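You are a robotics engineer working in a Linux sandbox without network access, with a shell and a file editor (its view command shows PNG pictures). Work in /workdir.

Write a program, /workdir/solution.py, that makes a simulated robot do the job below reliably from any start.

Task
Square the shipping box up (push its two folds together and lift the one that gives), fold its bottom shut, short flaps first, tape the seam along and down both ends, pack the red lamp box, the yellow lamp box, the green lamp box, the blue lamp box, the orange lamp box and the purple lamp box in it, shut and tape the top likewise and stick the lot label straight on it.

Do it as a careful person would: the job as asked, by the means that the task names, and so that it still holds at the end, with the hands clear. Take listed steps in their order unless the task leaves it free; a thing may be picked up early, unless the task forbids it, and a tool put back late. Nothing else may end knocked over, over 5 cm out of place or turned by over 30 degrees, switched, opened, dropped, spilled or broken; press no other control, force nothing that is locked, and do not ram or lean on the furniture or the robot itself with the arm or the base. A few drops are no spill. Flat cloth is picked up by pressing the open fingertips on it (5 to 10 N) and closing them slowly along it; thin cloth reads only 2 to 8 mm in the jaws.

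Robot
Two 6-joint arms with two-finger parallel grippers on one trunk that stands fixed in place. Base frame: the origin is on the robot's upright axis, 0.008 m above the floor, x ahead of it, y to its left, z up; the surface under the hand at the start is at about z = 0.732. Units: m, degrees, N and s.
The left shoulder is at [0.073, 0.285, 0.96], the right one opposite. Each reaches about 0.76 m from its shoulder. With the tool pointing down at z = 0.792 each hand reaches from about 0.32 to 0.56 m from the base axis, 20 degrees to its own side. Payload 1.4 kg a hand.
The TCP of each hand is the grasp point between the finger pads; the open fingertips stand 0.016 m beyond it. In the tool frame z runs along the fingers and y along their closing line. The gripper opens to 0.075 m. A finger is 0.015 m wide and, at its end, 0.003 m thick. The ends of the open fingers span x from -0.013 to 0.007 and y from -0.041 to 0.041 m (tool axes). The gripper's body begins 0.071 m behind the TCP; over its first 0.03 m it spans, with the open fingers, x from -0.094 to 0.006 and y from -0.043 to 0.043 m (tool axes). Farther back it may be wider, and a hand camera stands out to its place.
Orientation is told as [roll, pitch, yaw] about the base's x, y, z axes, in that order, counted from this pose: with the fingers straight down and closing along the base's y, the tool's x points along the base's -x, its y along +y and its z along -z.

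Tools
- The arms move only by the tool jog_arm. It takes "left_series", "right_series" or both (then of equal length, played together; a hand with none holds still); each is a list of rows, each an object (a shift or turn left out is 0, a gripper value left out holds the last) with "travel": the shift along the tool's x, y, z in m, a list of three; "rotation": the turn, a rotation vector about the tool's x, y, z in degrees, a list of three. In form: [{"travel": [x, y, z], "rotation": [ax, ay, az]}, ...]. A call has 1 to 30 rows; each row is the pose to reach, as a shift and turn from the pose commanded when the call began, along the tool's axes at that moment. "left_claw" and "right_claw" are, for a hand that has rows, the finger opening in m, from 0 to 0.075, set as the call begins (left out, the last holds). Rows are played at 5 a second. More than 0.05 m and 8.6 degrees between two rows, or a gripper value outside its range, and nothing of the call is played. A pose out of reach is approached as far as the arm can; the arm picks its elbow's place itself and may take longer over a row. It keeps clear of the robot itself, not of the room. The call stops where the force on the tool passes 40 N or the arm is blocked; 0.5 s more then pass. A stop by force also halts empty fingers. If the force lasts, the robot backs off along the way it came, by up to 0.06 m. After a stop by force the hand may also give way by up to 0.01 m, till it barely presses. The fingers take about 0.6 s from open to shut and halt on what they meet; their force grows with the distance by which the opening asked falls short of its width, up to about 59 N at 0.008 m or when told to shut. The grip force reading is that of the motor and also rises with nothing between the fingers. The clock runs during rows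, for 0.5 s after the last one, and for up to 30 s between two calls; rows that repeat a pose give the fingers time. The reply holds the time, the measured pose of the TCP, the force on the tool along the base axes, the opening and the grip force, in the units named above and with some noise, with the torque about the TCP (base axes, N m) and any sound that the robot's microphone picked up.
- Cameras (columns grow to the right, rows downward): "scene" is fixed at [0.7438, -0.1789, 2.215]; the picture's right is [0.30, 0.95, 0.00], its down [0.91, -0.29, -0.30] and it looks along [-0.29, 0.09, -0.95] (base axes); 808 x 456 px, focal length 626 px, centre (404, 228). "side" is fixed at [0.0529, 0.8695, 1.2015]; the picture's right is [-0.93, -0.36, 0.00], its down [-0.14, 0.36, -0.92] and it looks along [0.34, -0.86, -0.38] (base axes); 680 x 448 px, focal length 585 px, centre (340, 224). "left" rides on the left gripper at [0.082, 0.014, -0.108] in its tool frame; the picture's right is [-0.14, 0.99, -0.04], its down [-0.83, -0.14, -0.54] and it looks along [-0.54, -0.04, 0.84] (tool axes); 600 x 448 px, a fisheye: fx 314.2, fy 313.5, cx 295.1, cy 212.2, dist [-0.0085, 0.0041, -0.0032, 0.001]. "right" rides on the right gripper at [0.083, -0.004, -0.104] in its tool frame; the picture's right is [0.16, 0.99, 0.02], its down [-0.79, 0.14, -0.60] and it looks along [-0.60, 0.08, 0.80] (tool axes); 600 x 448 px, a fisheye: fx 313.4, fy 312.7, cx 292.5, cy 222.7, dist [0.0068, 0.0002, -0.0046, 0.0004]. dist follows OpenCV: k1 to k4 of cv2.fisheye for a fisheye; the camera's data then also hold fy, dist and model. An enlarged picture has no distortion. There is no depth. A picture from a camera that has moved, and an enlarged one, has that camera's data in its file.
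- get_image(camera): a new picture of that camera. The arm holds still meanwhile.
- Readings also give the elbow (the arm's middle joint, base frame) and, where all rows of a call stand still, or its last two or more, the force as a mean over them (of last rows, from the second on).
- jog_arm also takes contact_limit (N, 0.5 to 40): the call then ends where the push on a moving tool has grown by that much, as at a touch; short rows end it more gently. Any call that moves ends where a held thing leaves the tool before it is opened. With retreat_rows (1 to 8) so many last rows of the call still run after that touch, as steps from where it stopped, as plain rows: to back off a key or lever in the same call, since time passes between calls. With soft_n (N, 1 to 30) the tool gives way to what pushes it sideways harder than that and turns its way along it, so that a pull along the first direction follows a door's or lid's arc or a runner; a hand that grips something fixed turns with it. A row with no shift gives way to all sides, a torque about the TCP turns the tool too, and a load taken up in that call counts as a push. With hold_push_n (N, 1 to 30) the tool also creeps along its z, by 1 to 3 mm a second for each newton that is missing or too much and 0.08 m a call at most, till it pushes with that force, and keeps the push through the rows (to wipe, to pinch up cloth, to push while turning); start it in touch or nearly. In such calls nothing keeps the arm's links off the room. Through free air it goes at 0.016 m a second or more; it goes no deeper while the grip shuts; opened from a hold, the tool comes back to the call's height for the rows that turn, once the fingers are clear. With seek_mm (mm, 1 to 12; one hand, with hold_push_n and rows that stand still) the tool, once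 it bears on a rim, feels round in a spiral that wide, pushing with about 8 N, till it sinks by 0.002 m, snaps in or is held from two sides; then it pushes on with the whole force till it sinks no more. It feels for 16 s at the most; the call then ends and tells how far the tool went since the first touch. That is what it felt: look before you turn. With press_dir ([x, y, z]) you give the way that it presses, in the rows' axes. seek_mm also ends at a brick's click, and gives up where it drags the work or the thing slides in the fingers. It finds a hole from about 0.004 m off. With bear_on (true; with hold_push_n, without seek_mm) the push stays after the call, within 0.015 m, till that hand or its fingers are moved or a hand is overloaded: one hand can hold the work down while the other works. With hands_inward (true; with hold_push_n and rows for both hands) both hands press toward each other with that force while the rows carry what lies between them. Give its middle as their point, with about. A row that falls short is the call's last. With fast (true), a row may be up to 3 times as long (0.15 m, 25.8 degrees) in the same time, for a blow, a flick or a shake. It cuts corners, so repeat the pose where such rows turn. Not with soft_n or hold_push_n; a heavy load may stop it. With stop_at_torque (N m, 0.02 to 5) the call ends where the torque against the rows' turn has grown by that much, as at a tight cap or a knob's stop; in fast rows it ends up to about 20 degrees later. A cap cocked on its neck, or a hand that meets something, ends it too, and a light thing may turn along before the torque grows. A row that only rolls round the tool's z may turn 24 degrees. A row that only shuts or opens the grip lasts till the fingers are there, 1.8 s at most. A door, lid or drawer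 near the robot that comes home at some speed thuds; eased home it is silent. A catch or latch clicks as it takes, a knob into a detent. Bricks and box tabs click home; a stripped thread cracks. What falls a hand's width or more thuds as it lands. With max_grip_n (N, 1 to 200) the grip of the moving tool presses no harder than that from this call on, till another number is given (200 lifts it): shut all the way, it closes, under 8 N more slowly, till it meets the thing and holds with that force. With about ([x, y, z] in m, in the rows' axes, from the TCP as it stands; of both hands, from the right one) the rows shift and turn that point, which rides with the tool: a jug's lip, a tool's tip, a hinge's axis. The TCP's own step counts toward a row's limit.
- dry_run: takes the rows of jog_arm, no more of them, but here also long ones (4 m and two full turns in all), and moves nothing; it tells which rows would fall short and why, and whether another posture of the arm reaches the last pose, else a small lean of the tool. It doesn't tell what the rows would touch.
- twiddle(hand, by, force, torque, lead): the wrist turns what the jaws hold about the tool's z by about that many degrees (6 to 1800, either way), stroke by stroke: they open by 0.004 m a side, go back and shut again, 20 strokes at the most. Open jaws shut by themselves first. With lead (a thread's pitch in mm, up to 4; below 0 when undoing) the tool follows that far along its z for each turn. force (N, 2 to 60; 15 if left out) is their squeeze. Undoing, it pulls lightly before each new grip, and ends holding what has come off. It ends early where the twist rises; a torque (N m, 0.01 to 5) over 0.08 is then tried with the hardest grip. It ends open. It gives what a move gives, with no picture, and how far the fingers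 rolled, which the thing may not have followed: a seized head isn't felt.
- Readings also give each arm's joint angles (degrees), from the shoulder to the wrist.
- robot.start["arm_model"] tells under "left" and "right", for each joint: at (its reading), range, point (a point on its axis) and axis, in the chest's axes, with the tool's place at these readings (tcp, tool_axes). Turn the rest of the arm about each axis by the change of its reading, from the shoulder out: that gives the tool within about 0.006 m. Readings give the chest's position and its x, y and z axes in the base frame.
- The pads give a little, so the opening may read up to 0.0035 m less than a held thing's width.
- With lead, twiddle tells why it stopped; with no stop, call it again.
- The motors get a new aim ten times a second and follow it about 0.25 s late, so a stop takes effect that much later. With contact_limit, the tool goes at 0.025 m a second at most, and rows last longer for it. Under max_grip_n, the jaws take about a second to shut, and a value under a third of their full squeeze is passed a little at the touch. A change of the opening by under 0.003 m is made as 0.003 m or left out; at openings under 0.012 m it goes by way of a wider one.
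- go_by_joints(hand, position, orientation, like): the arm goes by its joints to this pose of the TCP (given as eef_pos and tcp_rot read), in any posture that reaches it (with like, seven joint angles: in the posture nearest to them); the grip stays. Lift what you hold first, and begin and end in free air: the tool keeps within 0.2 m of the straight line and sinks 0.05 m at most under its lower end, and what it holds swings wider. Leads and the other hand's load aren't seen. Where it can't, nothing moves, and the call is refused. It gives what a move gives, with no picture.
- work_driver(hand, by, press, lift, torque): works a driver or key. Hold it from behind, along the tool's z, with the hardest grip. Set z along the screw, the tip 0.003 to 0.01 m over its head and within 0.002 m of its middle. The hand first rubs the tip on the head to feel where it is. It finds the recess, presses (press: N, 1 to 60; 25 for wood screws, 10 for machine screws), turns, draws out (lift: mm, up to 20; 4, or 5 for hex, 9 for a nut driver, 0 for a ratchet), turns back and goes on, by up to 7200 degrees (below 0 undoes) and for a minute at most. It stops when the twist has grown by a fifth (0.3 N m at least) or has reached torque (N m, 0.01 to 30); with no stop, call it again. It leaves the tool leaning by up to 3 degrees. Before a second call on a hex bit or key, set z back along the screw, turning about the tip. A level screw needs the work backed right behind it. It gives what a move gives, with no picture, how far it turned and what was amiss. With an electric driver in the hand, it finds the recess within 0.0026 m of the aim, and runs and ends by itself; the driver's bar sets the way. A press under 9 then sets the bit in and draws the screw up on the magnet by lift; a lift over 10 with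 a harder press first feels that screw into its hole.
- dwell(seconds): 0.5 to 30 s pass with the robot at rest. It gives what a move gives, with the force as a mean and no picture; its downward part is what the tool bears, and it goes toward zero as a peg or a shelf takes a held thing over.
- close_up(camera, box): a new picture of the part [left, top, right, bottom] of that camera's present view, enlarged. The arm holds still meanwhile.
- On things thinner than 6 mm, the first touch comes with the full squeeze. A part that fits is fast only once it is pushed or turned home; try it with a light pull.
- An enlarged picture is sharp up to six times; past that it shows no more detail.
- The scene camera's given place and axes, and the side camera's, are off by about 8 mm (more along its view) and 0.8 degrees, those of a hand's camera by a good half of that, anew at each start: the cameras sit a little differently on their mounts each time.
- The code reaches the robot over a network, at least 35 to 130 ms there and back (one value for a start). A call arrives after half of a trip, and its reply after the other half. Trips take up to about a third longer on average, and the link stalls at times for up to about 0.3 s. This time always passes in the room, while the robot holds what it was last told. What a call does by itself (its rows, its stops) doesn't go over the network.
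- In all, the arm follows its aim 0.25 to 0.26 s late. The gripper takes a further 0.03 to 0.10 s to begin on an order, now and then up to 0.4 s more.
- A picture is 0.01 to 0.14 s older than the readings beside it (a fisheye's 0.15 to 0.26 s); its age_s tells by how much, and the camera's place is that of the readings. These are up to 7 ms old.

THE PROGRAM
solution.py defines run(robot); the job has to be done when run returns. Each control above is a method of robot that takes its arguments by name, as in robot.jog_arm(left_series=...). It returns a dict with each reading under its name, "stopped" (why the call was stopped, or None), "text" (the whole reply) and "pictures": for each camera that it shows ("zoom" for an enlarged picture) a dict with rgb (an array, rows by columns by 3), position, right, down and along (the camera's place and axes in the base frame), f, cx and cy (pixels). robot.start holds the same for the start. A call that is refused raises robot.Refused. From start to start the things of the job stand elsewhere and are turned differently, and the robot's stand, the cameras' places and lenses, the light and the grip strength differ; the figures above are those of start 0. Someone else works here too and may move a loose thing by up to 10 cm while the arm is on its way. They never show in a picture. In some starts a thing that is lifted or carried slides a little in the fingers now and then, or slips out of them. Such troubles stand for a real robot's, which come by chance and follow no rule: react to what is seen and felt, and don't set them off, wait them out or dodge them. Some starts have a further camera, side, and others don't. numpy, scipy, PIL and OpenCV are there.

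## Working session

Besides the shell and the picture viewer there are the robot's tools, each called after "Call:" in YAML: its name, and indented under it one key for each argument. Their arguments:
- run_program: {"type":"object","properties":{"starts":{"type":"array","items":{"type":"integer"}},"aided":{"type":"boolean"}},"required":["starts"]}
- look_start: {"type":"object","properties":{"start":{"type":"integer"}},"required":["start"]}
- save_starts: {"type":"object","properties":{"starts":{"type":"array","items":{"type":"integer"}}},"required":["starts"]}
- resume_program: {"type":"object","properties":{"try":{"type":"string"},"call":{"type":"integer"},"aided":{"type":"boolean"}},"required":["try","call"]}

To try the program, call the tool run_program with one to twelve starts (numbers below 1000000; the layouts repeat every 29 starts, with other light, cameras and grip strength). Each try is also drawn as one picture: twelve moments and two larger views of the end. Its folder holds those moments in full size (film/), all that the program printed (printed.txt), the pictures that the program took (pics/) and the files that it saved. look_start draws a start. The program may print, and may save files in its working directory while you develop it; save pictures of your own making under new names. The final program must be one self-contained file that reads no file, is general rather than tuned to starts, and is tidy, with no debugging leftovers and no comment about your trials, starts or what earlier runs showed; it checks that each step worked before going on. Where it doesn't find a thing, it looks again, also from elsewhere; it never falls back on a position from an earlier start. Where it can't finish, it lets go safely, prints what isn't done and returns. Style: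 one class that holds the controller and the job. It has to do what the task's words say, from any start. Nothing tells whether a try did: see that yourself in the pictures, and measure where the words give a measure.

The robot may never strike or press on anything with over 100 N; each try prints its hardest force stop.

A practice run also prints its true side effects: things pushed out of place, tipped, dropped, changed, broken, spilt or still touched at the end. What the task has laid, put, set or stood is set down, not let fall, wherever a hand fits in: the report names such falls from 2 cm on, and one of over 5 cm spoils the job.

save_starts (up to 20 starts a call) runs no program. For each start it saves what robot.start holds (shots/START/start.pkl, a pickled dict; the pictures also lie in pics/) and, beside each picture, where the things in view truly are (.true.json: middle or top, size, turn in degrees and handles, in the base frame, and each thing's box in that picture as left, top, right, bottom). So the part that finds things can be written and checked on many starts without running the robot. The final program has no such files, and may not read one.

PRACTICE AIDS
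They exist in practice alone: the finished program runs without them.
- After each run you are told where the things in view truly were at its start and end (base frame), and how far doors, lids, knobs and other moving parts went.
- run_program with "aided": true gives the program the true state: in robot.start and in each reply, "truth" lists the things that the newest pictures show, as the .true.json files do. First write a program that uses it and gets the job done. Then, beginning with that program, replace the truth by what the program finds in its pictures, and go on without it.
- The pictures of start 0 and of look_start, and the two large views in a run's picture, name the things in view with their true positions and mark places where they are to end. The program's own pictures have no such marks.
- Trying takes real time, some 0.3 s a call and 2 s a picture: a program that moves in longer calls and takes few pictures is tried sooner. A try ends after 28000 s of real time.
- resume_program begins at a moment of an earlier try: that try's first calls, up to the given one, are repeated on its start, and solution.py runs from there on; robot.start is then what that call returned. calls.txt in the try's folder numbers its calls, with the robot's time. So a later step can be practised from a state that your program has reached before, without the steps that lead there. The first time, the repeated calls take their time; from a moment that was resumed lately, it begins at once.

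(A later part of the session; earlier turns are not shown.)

```bash
cd /workdir; cat src/40_survey.py src/60_flaps.py; cat dev/d4.py; cat tools/dev.py
```

```text
    # ------------------------------------------------------------------ finding the things

    def learn_card_colour(self, view):
        """The flat carton is the main thing of weak colour in the middle of the table."""
        pixels = self.project(view, self.patch(vec(0.46, 0.02, self.table), 0.08, 0.16))
        rgb = self.sample(self.smooth(view), pixels)[self.sample(self.unhidden(view), pixels) > 0.5]
        self.card = dict.fromkeys(self.lenses, np.median(rgb[rgb.min(1) > 0.55 * rgb.max(1)], 0))

    def spot_carton(self, view, guess, reach):
        """The place of the lying carton. A guess with a fourth number is of one that may gape by any angle."""
        def shape(place):
            return [corners(block) for block in self.lying_carton(*place)]
        flat, fits = len(guess) == 3, [(None, 0.5)]
        likeness = self.likeness(view, self.card[view.camera], 0.028, 0.4) if flat else self.shaded_card(view)
        for start in [guess] if flat else [vec(*guess[:3], corner) for corner in (90, 55, 20)]:
            place, score = self.search(view, likeness, shape, start, reach, guess[2] + np.arange(-51, 52, 3))
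            if score > 0.4:
                fits.append(self.fit([view], [likeness], self.flat_faces if flat else shape, place, (0.02, 0.02, 5, 20)[:len(guess)]))
        return max(fits, key=lambda fit: fit[1])[0]

    def spot_box(self, view, guess, reach):
        """The place of the standing box, whose flaps may lean a little more or less than thought."""
        def shape(numbers):
            return [corners(block) for block in self.standing_box(numbers[:4], numbers[4:])]
        likeness, guess, spreads = self.shaded_card(view), np.r_[guess, self.flaps], (0.01, 0.01, 4, 2, 2, 2, 2, 2)
        place, met = self.fit([view], [likeness], shape, guess, spreads)
        if met < 0.7:
            start, _ = self.search(view, likeness, shape, guess, reach, guess[2] + np.arange(-48, 49, 4))
            place, met = max((place, met), self.fit([view], [likeness], shape, start, spreads), key=lambda fit: fit[1])
        P("   box", place.round(3), round(met, 2))
        return place[:4] if met > 0.5 else None

    def spot_gun(self, view, guess, reach):
        def shape(place):
            return self.gun_faces(*self.lying_gun(place))
        likeness = self.only_hue(view, "blue")
        place, score = self.search(view, likeness, shape, guess, reach, np.arange(-180, 180, 6))
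        place, met = self.fit([view], [likeness], shape, place, (0.01, 0.01, 10), (8, 4))
        return place if score > 0.5 and met > 0.5 else None

    def spot_label(self, view, guess, reach):
        def shape(place):
            return [corners(self.label_block(place))]
        likeness = self.paper(view, self.label_block(guess).centre)
        place, score = self.search(view, likeness, shape, guess, reach, np.arange(-180, 0, 6))
        place, met = self.fit([view], [likeness], shape, place, (0.01, 0.01, 10, 0.001), (8, 4))
        return place if score > 0.5 and met > 0.55 else None

    def spot_lamp(self, name, view, guess, reach):
        """The place of a lamp box by its upper face, which glare may make pale."""
        def top(place):
            return [corners(self.lamp_block(place))[slice(4) if place[5] else slice(1, 8, 2)]]
        size = min(150, np.ptp(self.project(view, top(vec(*guess[:5], 0))[0]), axis=0).mean())
        kernel, light = np.ones((2 * int(size / 12) + 1,) * 2), self.smooth(view).max(-1)
        for palest in (0.33, 0.2):
            likeness = self.hue_likeness(view, name, palest)
            place, score = self.search(view, cv2.morphologyEx(likeness, cv2.MORPH_CLOSE, kernel), top, guess, reach,
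                                       np.arange(0, 90 + guess[5], 10), LAMP_SIDE if guess[5] else LAMP_HEIGHT)
            middle = self.project(view, self.patch(top(place)[0].mean(0), 0.015, 0.015, 0.002))
            lit = np.clip(20 * (light / (1 + np.percentile(self.sample(light, middle), 35)) - 0.8), -1, likeness)
            place, met = self.fit([view], [cv2.morphologyEx(np.float32(lit), cv2.MORPH_CLOSE, kernel)], top, place,
                                  (0.01, 0.01, 20, 0.001, 0.0003, 0), (int(size / 8) + 3, 4))
            if score > 0.55 and met > 0.55:
                return place
        return None

    def looks(self, hand, area, near):
        """Views of an area: as things stand, with the arm out of the way, and from its hand."""
        if near:
            yield self.look(hand)
        yield self.look("scene", area)
        self.stand_back(hand, area)
        yield self.look("scene", area)
        for middle in area[[12, 6, 8, 18, 16]]:
            for q in self.viewpoints(hand, middle + (area - area.mean(0)) / 4, 2, 0.35):
                self.travel(hand, self.pose_at(hand, q))
                yield self.look(hand)

    def locate(self, name, hand, guess=None, reach=0.13, near=False):
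        """Finds a thing that lies within reach of where it was last seen, or of a guess."""
        spot, size = {"carton": (self.spot_carton, 0.2), "box": (self.spot_box, 0.12), "gun": (self.spot_gun, 0.08),
                      "label": (self.spot_label, 0.04)}.get(name, (partial(self.spot_lamp, name), 0.02))
        guess = self.places[name] if guess is None else guess
        area = self.patch(vec(*guess[:2], self.table + 0.05), reach + size, reach + size, (reach + size) / 2)
        for view in self.looks(hand, area.reshape(-1, 3), near):
            place = spot(view, guess, reach)
            if place is not None:
                return self.note(name, place)
        raise RuntimeError(f"the {title(name)} isn't to be seen")

    def follow_box(self):
        """Keeps track of the box while a hand holds it."""
        place = self.places["box"]
        area = self.patch(vec(*place[:2], self.table + 0.1), 0.2, 0.2, 0.2).reshape(-1, 3)
        seen = self.spot_box(self.look("scene", area), place, 0.07)
        self.note("box", place if seen is None else seen)

    def approach(self, name, aims_at, claw=0, near=False):
        """Brings hands to the aims for a thing's place, and looks again till the thing is still in that place."""
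        for attempt in range(5):
            before = self.places[name]
            goals = aims_at(before)
            for hand, goal in goals.items():
                self.travel(hand, goal, claw)
            place = self.locate(name, hand, near=near)
            new = aims_at(place)
            if all(alike(goals[hand], new[hand]) for hand in goals) or attempt and np.linalg.norm((place - before)[:2]) < 0.015:
                for hand in goals:
                    if not alike(self.pose(hand), new[hand]):
                        self.travel(hand, new[hand], claw)
                return place
        raise RuntimeError(f"the {title(name)} doesn't stay in its place")

    def things_moved(self):
        """Looks over the lamp boxes that stand on the table, and tells whether one has been moved."""
        view, moved = self.look("scene", self.patch(vec(0.48, -0.3, self.table), 0.25, 0.35, 0.05).reshape(-1, 3)), False
        for name in HUES.keys() & self.obstacles.keys():
            place = self.spot_lamp(name, view, self.places[name], 0.12)
            if place is not None and np.linalg.norm((place - self.places[name])[:2]) > 0.012:
                moved = True
                self.note(name, place)
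        return moved

    def note(self, name, place):
        """Keeps a thing's place in mind, also as an obstacle."""
        self.places[name] = place
        if name == "carton":
            self.obstacles[name] = self.lying_carton(*place)
        elif name == "box":
            self.obstacles[name] = self.standing_box(place)
        elif name == "gun":
            self.obstacles[name] = self.gun_blocks(*self.lying_gun(place))
        elif name == "label":
            self.obstacles[name] = [self.label_block(place)]
            if place[3] < ON_BOTTOM - 0.02:
                self.obstacles["feeder"] = [self.feeder_block(place)]
        else:
            self.obstacles[name] = [self.lamp_block(place)]
        return place

    def map_table(self, views):
        """Maps the table's top and what stands on it besides the things of the job."""
        def distances(mask):
            return MAP_CELL * cv2.distanceTransform(np.uint8(~mask), cv2.DIST_L2, 5)

        def wide_parts(mask, *size):
            return cv2.morphologyEx(np.uint8(mask), cv2.MORPH_OPEN, np.ones(size)) > 0

        grid = self.patch(vec(*(MAP_CORNER + (0.6, 1)), self.table), 0.6, 1, MAP_CELL)
        bare, covered = np.zeros((2,) + grid.shape[:2], bool)
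        for view in views:
            pixels = self.project(view, grid)
            hue, saturation, value, table = self.hues(view)
            things = self.outline(view, [corners(block._replace(half=block.half + 0.015))
                                         for name in (*self.places, "feeder") for block in self.obstacles[name]])[0]
            seen = self.unhidden(view)
            bare |= self.sample(seen * (np.abs(hue - table) < 12) * (saturation > 0.35) * (value > 0.06), pixels) > 0.5
            covered |= self.sample(seen * (1 - things), pixels) > 0.5
        rim = cv2.convexHull(np.int32(np.argwhere(wide_parts(bare & (grid[..., 0] > 0.2), 5, 5))[:, ::-1]))
        top = cv2.fillConvexPoly(np.zeros(bare.shape, np.uint8), rim, 1) > 0
        low = wide_parts(top & covered & ~bare, 3, 3)
        tall = wide_parts(low | (~top & (grid[..., 0] > 0.7)), 11, 45)
        self.inland, self.clutter = distances(~top), [(distances(low), FEEDER[2]), (distances(tall), 0.27)]
        R = spin(-wrap(cv2.minAreaRect(rim)[2], 90) * Z)
        wall = (grid[top] @ R[:, 1]).min() - 0.04
        self.obstacles["room"] = [Block((wall - 0.5) * R[:, 1] + Z, R, vec(2, 0.5, 1))]
        self.obstacles["table"] = [Block(vec(0.8, 0, self.table - 0.5), np.eye(3), vec(0.6, 1, 0.5))]

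    def survey(self):
        """Finds everything that the job needs."""
        for hand in HANDS:
            self.stand_back(hand)
        self.learn_card_colour(self.look("scene"))
        self.calibrate()
        self.home = self.locate("gun", "left", vec(0.46, 0.33, 0), 0.26)
        self.locate("label", "left", vec(0.46, 0.48, 0, FEEDER[2]), 0.24)
        for name in HUES:
            self.locate(name, "right", vec(0.5, -0.34, 0, LAMP_SIDE, LAMP_HEIGHT, 0), 0.3)
        self.map_table([self.look("scene")])
        for hand in HANDS:
            self.feel_table(hand)

    # ------------------------------------------------------------------ shutting the flaps

    def on_box(self, goal, place=None):
        """An aim that is given from the middle of the box's rim, in the base frame."""
        place = self.places["box"] if place is None else place
        R = spin(place[2] * Z)
        return Aim(vec(*place[:2], self.table + self.rim) + R @ goal.p, *(R @ part for part in goal[1:]))

    def work(self, ways, step=0.01, turn=6, claws=None):
        """Like move, for aims on the box."""
        self.move({hand: [self.on_box(goal) for goal in way] for hand, way in ways.items()}, step, turn, claws)

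    def fold(self, ways, flaps, highest=0.008, step=0.01):
        """Like work, to fold the flaps to these angles. It tells whether the first hand got down and the box stayed."""
        hand, before = next(iter(ways)), self.places["box"]
        self.work(ways, step, 4)
        self.flaps = flaps
        self.follow_box()
        miss, moved = self.pose(hand).p - self.arms[hand].goal.p, (self.places["box"] - before)[:2]
        P("   miss", hand, (1000 * miss @ spin(self.places["box"][2] * Z)).round())
        self.short(str(flaps))
        return -0.014 < miss[2] < highest and np.linalg.norm(moved) < highest + 0.014

    @staticmethod
    def slant(flap, slope, skew):
        """Tool axes with the side of the shut fingers sloping down over a flap, and skewed along its crease."""
        under = -mix(slope, Z, flap.outward)
        R = frame(mix(FINGER_TAPER, mix(skew, mix(slope, flap.outward, -Z), flap.along), under), under)
        return R if R[:, 0] @ flap.along < 0 else R @ spin(180 * Z)

    def on_edge(self, flap, angle, force, up=0):
        """A sloping finger that presses straight down on a flap's edge folds it without pushing the box away."""
        edge = flap.crease + FLAP * mix(angle, Z, -flap.outward) + up * Z
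        tip = edge + 0.027 * mix(flap.slope, flap.outward, -Z) + 0.003 * mix(flap.slope, Z, flap.outward)
        return aim(tip, self.slant(flap, flap.slope, flap.skew), -force * mix(10 * (angle < 48), Z, flap.outward), edge)

    def on_face(self, flap, angle, force, slope, skew, up=0):
        tip = flap.crease + 0.054 * mix(angle, Z, -flap.outward) + (BOARD + up) * Z
        return aim(tip, self.slant(flap, slope, skew), -force * mix(max(0, 80 - angle), Z, flap.outward))

    @staticmethod
    def bar(lean, force, along=0.02, up=0.002, swing=0):
        """The right fingertips on the back flap. As they lean over, the fingers lie across the front flap too."""
        R, point = spin(-swing * (Y + Z)) @ frame(mix(lean, -Z, Y), -X), vec(along, 0.022, up)
        return aim(point - 0.005 * R[:, 0], R, -force * Z, point)

    def short_stroke(self, flap, firm=1, bent=False):
        """The way of the finger that creases a short flap, which stands upright or is already bent."""
        lead = ((30, 0, 0.05), (30, 0, 0.005), (44, 3.5)) if bent else ((0, 0, 0.04), (0, 0, 0.005), (4, 8), (14, 11.5), (29, 9), (44, 7.2))
        over = 108 if self.rim == ON_FLAPS else 100
        return ([self.on_edge(flap, *step) for step in (*lead, (62, 6.3 * firm))]
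                + [self.on_face(flap, angle, force * firm, slope, 16) for angle, force, slope in ((78, 6.3, 43), (92, 5.7, 54), (over, 5.4, 58))])

    def flap_strokes(self):
        """The ways of the hands that shut the flaps."""
        def wing(angle, tilt, force=0, at=0, off=ZERO):
            R = spin(6 * Z) @ spin(27 * X) @ frame(mix(tilt, -Z, -X), Y)
            point = LEFT_FLAP.crease + 0.062 * mix(angle, Z, X) + vec(0, (28 - tilt) / 2500, 0.003) + off
            return aim(point + 0.008 * R[:, 0], R, -force * Z, vec(at, *point[1:]))

        long = (0, 0, 0.04), (0, 0, 0.005), (5, 10), (15, 15), (30, 13), (47, 11)
        return SimpleNamespace(
            both=[wing(55, 30, off=0.05 * Z), wing(55, 25, off=0.005 * Z), wing(60, 25, 2, -0.05), wing(80, 25, 3.5, -0.05),
                  wing(90, 28, 4.5, -0.035), wing(92, 34, 5.5, -0.015), wing(92, 39, 6.3, -0.008)],
            off_both=[wing(88, 41, off=vec(*off)) for off in (ZERO, (0.012, -0.012, 0.03), (0.08, -0.035, 0.1))],
            back=[self.on_edge(BACK_FLAP, *step) for step in long],
            back_on=[self.on_edge(BACK_FLAP, angle, 12) for angle in (50, 55, 62)],
            back_down=[self.on_edge(BACK_FLAP, 72, 13), self.on_face(BACK_FLAP, 85, 12, 30, 52), self.on_face(BACK_FLAP, 92, 12, 45, 48)],
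            off_back=[self.on_face(BACK_FLAP, 90, 0, 48, 48), self.on_face(BACK_FLAP, 80, 0, 45, 50, 0.02), self.on_edge(BACK_FLAP, 20, 0, 0.05)],
            hold=[self.bar(38, 0, 0.04, 0.1), self.bar(29, 0, up=0.04), self.bar(25, 0, up=0.004), self.bar(25, 11)],
            front=[self.on_edge(FRONT_FLAP, *step) for step in (*long, (65, 10))]
            + [self.on_face(FRONT_FLAP, 80, 9, 42, 52), self.on_face(FRONT_FLAP, 92, 9, 55, 48)],
            bar=[self.bar(lean, 11) for lean in (35, 50, 65, 80)],
            off_front=[self.on_face(FRONT_FLAP, angle, 0, 55, 48, up) for angle, up in ((90, 0), (80, 0.02), (80, 0.1))])

    def keep_box_at(self, place):
        if np.linalg.norm((self.places["box"] - place)[:3] * (1, 1, 0.002)) > 0.027:
            self.slide_box(place)

    def crease_short_flap(self, hand, flap, place):
        """Folds the short flap that lies across from a hand in so far that it springs only part way back."""
        firm, bent = 1, False
        for _ in range(4):
            self.keep_box_at(place)
            way = self.short_stroke(flap, firm, bent)
            self.approach("box", lambda place: {hand: self.on_box(way[0], place)})
            if self.fold({hand: way}, (0, 56, 0, 56 * (hand == "right"))):
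                steps = (75, 2, 58, 16), (55, 0, 58, 25), (45, 0, 58, 30, 0.01), (45, 0, 50, 35, 0.06)
                return self.work({hand: [self.on_face(flap, *step) for step in steps]}, 0.015)
            P("   AGAIN: short flap")
            firm, bent = firm + 0.2 * (self.above_aim(hand) > 0.008), True
            self.move({hand: [shifted(self.pose(hand), up * Z) for up in (0, 0.11)]})
            self.follow_box()
        raise RuntimeError(f"the {OTHER[hand]} flap doesn't fold")

    def hold_short_flaps(self, strokes, place):
        """Lays the side of the right hand across both short flaps."""
        self.keep_box_at(place)
        self.approach("box", lambda place: {"right": self.on_box(strokes.both[0], place)})
        if self.fold({"right": strokes.both}, (0, 90, 0, 90)):
            return True
        self.work({"right": strokes.both[2::-1]})
        self.flaps = 0, 56, 0, 56
        return False

    def shut_flaps(self):
        """Folds the short flaps in and the long ones over them. The right hand stays on to hold these down."""
        strokes, place = self.flap_strokes(), self.places["box"]
        self.crease_short_flap("left", RIGHT_FLAP, place)
        self.stand_back("left")
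        self.crease_short_flap("right", LEFT_FLAP, place)
        self.insist(partial(self.hold_short_flaps, strokes, place), "the short flaps don't stay down")
        self.travel("left", self.on_box(strokes.back[0]), 0)
        self.expect(self.fold({"left": strokes.back}, (0, 90, 40, 90), 0.02), "the back flap doesn't fold")
        self.work({"left": strokes.back_on, "right": strokes.off_both}, 0.015)
        self.expect(self.fold({"left": strokes.back_down}, (0, 90, 90, 90), 0.02, 0.008), "the back flap doesn't go down")
        self.nudge_box()
        self.travel("right", self.on_box(strokes.hold[0]), 0.02)
        self.work({"right": strokes.hold}, 0.012)
        self.work({"left": strokes.off_back}, 0.015)
        self.follow_box()
        self.travel("left", self.on_box(strokes.front[0]))
        self.expect(self.fold({"left": strokes.front}, (90, 90, 90, 90), 0.014), "the front flap doesn't fold")
        self.work({"right": strokes.bar}, 0.015)
        self.work({"left": strokes.off_front, "right": [self.bar(80, 17)] * 3}, 0.015)

def main(s):
    if s.rim is None: s.rim=ON_FLAPS; s.flaps=0,0,0,0
    if not hasattr(s,'home'): s.home=vec(.579,.2336,25.2)
    s.done=getattr(s,'done',0)
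    for i,(what,step) in list(enumerate(s.steps()))[s.done:UNTIL]:
        t=time.process_time(); s.see_through(step); s.done=i+1; s.mark(f's{i+1}'); P('   done:',what,'cpu',round(time.process_time()-t))
"""dev.py script [runprefix call|tag]: builds solution.py = src + harness + dev/script.py"""
import sys,glob,pickle,base64,os; sys.path[:0]=['/workdir/tools']; import build
def text(script,state=None):
    return build.source()+open('/workdir/tools/harness.py').read()+f'STATE={state and base64.b64encode(state)!r}\n'+(open('/workdir/tools/logs.py').read() if os.path.exists('/workdir/tools/logs.py') else '')+open(f'/workdir/dev/{script}.py').read()
def getstate(run,key):
    d=glob.glob(f'/workdir/runs/{run}')+glob.glob(f'/workdir/runs/{run}*'); S=pickle.load(open(d[0]+'/log.pkl','rb'))['states']; n=int(key) if str(key).isdigit() else S[key]
    return d[0],n,S[n]
if __name__=='__main__':
    st=None
    if len(sys.argv)>2: d,n,st=getstate(*sys.argv[2:4]); print(d,n)
    open('/workdir/solution.py','w').write(text(sys.argv[1],st))
```

```bash
cd /workdir; cat src/50_gun.py; cat tools/ed.py; cat tools/sum.sh
```

```text
    # ------------------------------------------------------------------ taking things up and setting them down

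    def choose(self, score, bounds, rounds=15, crowd=8):
        """The numbers within these bounds that score best."""
        return differential_evolution(lambda numbers: -score(numbers), bounds, strategy="randtobest1bin", maxiter=rounds, tol=1e-3,
                                      popsize=crowd, seed=self.random, polish=False).x

    def lower_hand(self, name, hand, goal, claw, tilts):
        """Lowers the open fingers round a thing, tilted away from what stands close. It tells how far they stay above the aim."""
        def tilted(tilt, up=0):
            R = goal.R @ spin(tilt * X)
            return aim(goal.p + 0.025 * (R - goal.R)[:, 2] + up * Z, R)

        tilt = max(tilts, key=lambda tilt: self.ease(hand, [tilted(tilt, up) for up in (0, 0.025, 0.05)], [name], claw) - abs(tilt) / 100)
        self.move({hand: [tilted(tilt, up) for up in (0.07, 0)]})
        deeper = np.clip(self.above_aim(hand) - 0.003, 0, 0.012)
        if deeper > 0.004:
            self.move({hand: [tilted(tilt, -deeper)]})
        short = self.pose(hand).p[2] - goal.p[2]
        P("   tilt", tilt, round(short, 4)) if tilt else 0
        if tilt and short < BLOCKED:
            self.grip(hand, claw - 0.016)
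            self.move({hand: [shifted(goal, self.arms[hand].goal.p - tilted(tilt).p)]})
        return short

    def take(self, name, hand, best_hold, width, play, force, tilts=(0,)):
        """Tries to take a thing up, after a last look from close by. It tells the hold: the hand's pose in the thing's frame."""
        claw = width + play
        place = self.approach(name, lambda place: {hand: self.grasp(name, place, best_hold(), 0.08)}, claw, True)
        hold = best_hold()
        short = self.lower_hand(name, hand, self.grasp(name, place, hold), claw, tilts)
        if short < BLOCKED:
            self.obstacles.pop("bump", None)
            self.grip(hand, 0, force)
            if abs(self.opening(hand) - width) < 0.007:
                hold = shifted(hold, max(0, short - 0.004) * hold.R @ self.pose(hand).R[2])
                self.bear(name, hand, hold)
                if name == "gun":
                    self.learn_seat()
                self.move({hand: [self.grasp(name, place, hold, 0.04)]})
                return hold
            self.grip(hand, claw)
        else:
            balls = self.balls(hand, self.joints(hand))[2:]
            *centre, radius = balls[np.argmin(self.gap(balls[:, None], (name, "table", "bump")))]
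            self.obstacles["bump"] = [Block(centre - radius * Z, np.eye(3), np.full(3, 0.006))]
        self.move({hand: [self.grasp(name, place, hold, 0.08)]})
        return None

    def grasp(self, name, place, hold, up=0):
        """The aim of a hand that has this hold on a thing at a place on the table, or above it."""
        p, R = {"gun": self.lying_gun, "label": self.label_block}.get(name, self.lamp_block)(place)[:2]
        return aim(p + R @ hold.p + up * Z, R @ hold.R)

    def bear(self, name, hand, hold):
        """From now on the thing moves with the hand, and so do its centre of weight and its working point."""
        weight, points = (GUN_WEIGHT, vec(GUN_CENTRE, ROLLER)) if name == "gun" else (LAMP_WEIGHT, vec(ZERO, ZERO))
        p, R = self.grasp(name, self.places[name], hold)[:2]
        balls = wire(self.obstacles.pop(name))
        balls[:, :3] = (balls[:, :3] - p) @ R
        centre, point = (points - hold.p) @ hold.R
        self.arms[hand].load = SimpleNamespace(name=name, weight=weight, centre=centre, point=point, balls=balls,
                                               hold=hold, first_hold=hold)

    @staticmethod
    def slid(faces, slide):
        """Points of the held gun after a shift and a turn about the finger pads."""
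        return [(face + TIP * Z) @ spin(slide[3:]).T - TIP * Z + slide[:3] for face in faces]

    def seat(self, view, spreads):
        """How far the left hand's camera sees the gun slid in the fingers."""
        load, (p, R, _, _) = self.arms["left"].load, self.pose_at("left", view.q)
        likeness = cv2.morphologyEx(self.only_hue(view, "blue"), cv2.MORPH_CLOSE, np.ones((9, 9)))
        slide, met = self.fit([view], [likeness], lambda slide: [p + face @ R.T for face in self.slid(load.faces, slide)],
                              load.slide, spreads, (48, 24, 12, 5))
        P("   seat", slide, round(met, 2)) if spreads[0] < .01 else 0
        return slide if met > 0.4 else load.slide

    def learn_seat(self):
        """Notes how the hand's camera sees the gun sit in the fingers that have just taken it."""
        load, view = self.arms["left"].load, self.look("left")
        load.faces, load.slide = self.gun_faces(-load.hold.p @ load.hold.R, load.hold.R.T), np.zeros(6)
        for _ in range(3):
            load.faces = self.slid(load.faces, self.seat(view, (0.01, 0.005, 0.01, 3, 5, 3)))

    def present_hold(self):
        """The hold on the gun, which may have slid in the fingers."""
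        load = self.arms["left"].load
        load.slide = self.seat(self.look("left"), (0.003, 0.0005, 0.0003, 0.5, 5, 1.5)) * (1, 0, 1, 0, 1, 0)
        R = load.first_hold.R @ spin(-load.slide[3:])
        load.hold = aim(load.first_hold.p - R @ self.slid([ZERO], load.slide)[0], R)
        load.centre, load.point = (vec(GUN_CENTRE, ROLLER) - load.hold.p) @ R
        return load.hold

    def release(self, hand, claw):
        """Ceases to press on a thing that has been lowered onto something, and lets go of it."""
        arm = self.arms[hand]
        P("   miss", self.above_aim(hand))
        arm.load, arm.goal = None, shifted(arm.goal, max(0, self.above_aim(hand) - 0.003) * Z)
        self.move({hand: [arm.goal]})
        self.grip(hand, claw)

    def set_down(self, hand, place, claw):
        """Lowers what a hand bears till it stands at a place on the table, and lets go."""
        load = self.arms[hand].load
        hold = load.first_hold
        self.travel(hand, self.grasp(load.name, place, hold, 0.045))
        if load.name == "gun":
            hold = max(self.present_hold(), hold, key=lambda hold: min(0.6, self.gun_ease(place, hold)))
        self.move({hand: [self.grasp(load.name, place, hold, up) for up in (0.012, 0.008, 0.004, -0.001)]}, 0.01)
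        self.note(load.name, place)
        self.release(hand, claw)
        self.move({hand: [self.grasp(load.name, place, hold, 0.08)]})

    @staticmethod
    def gun_holds(for_taping):
        """Poses of the hand on the handle, in the gun's frame. For taping, its camera is on the roller's side."""
        leans, y = ((27, 22, 30, 17, 12), -Y) if for_taping else ((27, 20, 35, 12, 44), Y)
        axes = [spin(-lean * Y) @ frame(-Z, y) for lean in leans]
        return [aim(vec(-0.0265, 0, -0.004) + TIP * R[:, 2], R) for R in axes]

    def gun_ease(self, place, hold):
        return self.ease("left", [self.grasp("gun", place, hold, up) for up in (0, 0.08)], ("gun", "arm"), 0.05)

    def take_gun(self, hold):
        return self.take("gun", "left", lambda: hold, 0.021, 0.029, 200, (0, 8, -8, 15, -15))

    def shifting(self, place):
        """The best hold for taking the gun to a place, and its ease."""
        return max(((hold, min(self.gun_ease(end, hold) for end in (self.places["gun"], place)))
                    for hold in self.gun_holds(False) + self.gun_holds(True)), key=lambda choice: choice[1])

    def shift_gun(self, place):
        self.insist(lambda: self.take_gun(self.shifting(place)[0]), "the hand gets no hold of the tape gun")
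        self.set_down("left", place, 0.05)

    def parking_place(self, needed=None):
        """A place beside the work where the gun can be taken with the hold needed, or for taping if that can be had."""
        def place_of(numbers):
            radius, azimuth, turn = numbers
            return vec(*(self.arms["left"].base + radius * mix(azimuth, X, Y))[:2], azimuth + turn)

        def score(numbers):
            place = place_of(numbers)
            p, R = self.lying_gun(place)
            balls = wire(self.gun_blocks(p, R) + self.gun_blocks(p + 0.03 * Z, R))
            footing = self.on_map(self.inland, p + vec(ZERO, HUB, ROLLER) @ R.T) - (0.005, 0.055, 0.012)
            free = min(1, footing.min() / 0.01, self.gap(balls, ("gun", "table")) / 0.01 - 1,
                       block_gap(balls, *self.obstacles["label"]) / 0.035 - 0.4,
                       *(block_gap(balls, wall) / 0.02 - 1.5 for wall in self.obstacles.get("box", ())))
            edge = balls[:, 1].min()
            aside = 4 * min(0.55, edge - lamps) + 15 * min(0, edge - 0.23) * (not needed)
            aside -= 0.3 * np.linalg.norm(place[:2] - self.places["gun"][:2])
            if free < -1.5:
                return 6 * free + aside - 5
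            laying = max(self.gun_ease(place, hold) for hold in holds)
            taping = [self.gun_ease(place, hold) for hold in (self.gun_holds(True)[2], needed) if hold]
            return min(0.5 * free, 6 * free) + aside + 1.5 * (laying + sum(taping[1:])) + 0.4 * max(taping[0], -1)

        lamps = max(self.places[name][1] for name in HUES)
        holds = self.gun_holds(False) + self.gun_holds(True)[::3]
        eases = [self.gun_ease(self.places["gun"], hold) for hold in holds]
        holds = [hold for hold, ease in zip(holds, eases) if ease > max(eases) - 0.2]
        turns = [(-108, -55), (55, 108)] + [(-40, 40)] * (not needed)
        return place_of(max((self.choose(score, [(0.3, 0.6), azimuths, turn], 12, 8)
                             for azimuths in ((-15, 20), (20, 55)) for turn in turns), key=score))

    def lay_gun_ready(self, hold):
        """Shifts the gun if it is hard to take with this hold where it lies, and easier elsewhere."""
        present = self.gun_ease(self.places["gun"], hold)
        if present < 0.8:
            place = self.parking_place(hold)
            P("   repark", present, self.shifting(place)[1], self.gun_ease(place, hold))
            if min(self.shifting(place)[1], self.gun_ease(place, hold)) > max(-1, present + 0.1):
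                self.shift_gun(place)

    def put_gun_back(self):
        """Lays the gun where it was found. If the box stands in the way, that is slid aside."""
        spot = self.gun_blocks(*self.lying_gun(self.home))
        if min(block_gap(wire(spot), block) for block in self.obstacles["box"]) < 0.04:
            self.obstacles["spot"] = spot
            aside = self.packing_place()
            del self.obstacles["spot"]
            self.slide_box(aside)
        self.shift_gun(self.home)
        self.stand_back("left")
        miss = self.locate("gun", "left") - self.home
        P("   gun home", miss)
        self.expect(np.linalg.norm(miss[:2]) < 0.03 and abs(wrap(miss[2])) < 15, "the tape gun doesn't lie in its place")

def sub(f,a,b,n=1):
    f='/workdir/'+f if '/' in f else __import__('glob').glob(f'/workdir/src/{f}*')[0]; s=open(f).read()
    assert s.count(a)>=1 and (n==0 or s.count(a)==n),(f,a,s.count(a)); open(f,'w').write(s.replace(a,b))
def method(f,name,new):
    import re
    f=__import__('glob').glob(f'/workdir/src/{f}*')[0]; s=open(f).read()
    m=re.search(r'(    @staticmethod\n)?    def %s\(.*?\n\n(?=    def |    @|    # ---|\Z)'%name,s,re.S); assert m,name
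    open(f,'w').write(s[:m.start()]+(new.strip('\n')+'\n\n' if new else '')+s[m.end():])
#!/bin/bash
# sum.sh [run prefix]: one line per start: last step done and the reason for the abort
cd /workdir; p=${1:-$(ls runs | tail -1 | cut -c1-3)}
for r in runs/$p*; do echo "${r#runs/} $(grep '^== ' $r/out.txt | tail -2 | tr '\n' ' ') stops:$(grep -c '!!.*\(stopped\|out of reach\)' $r/out.txt) $(grep -o ', in [a-z_]*$' $r/out.txt | cut -c6- | tr '\n' '>') $(grep '^[A-Za-z]*Error' $r/out.txt | cut -c1-150)"; done
```

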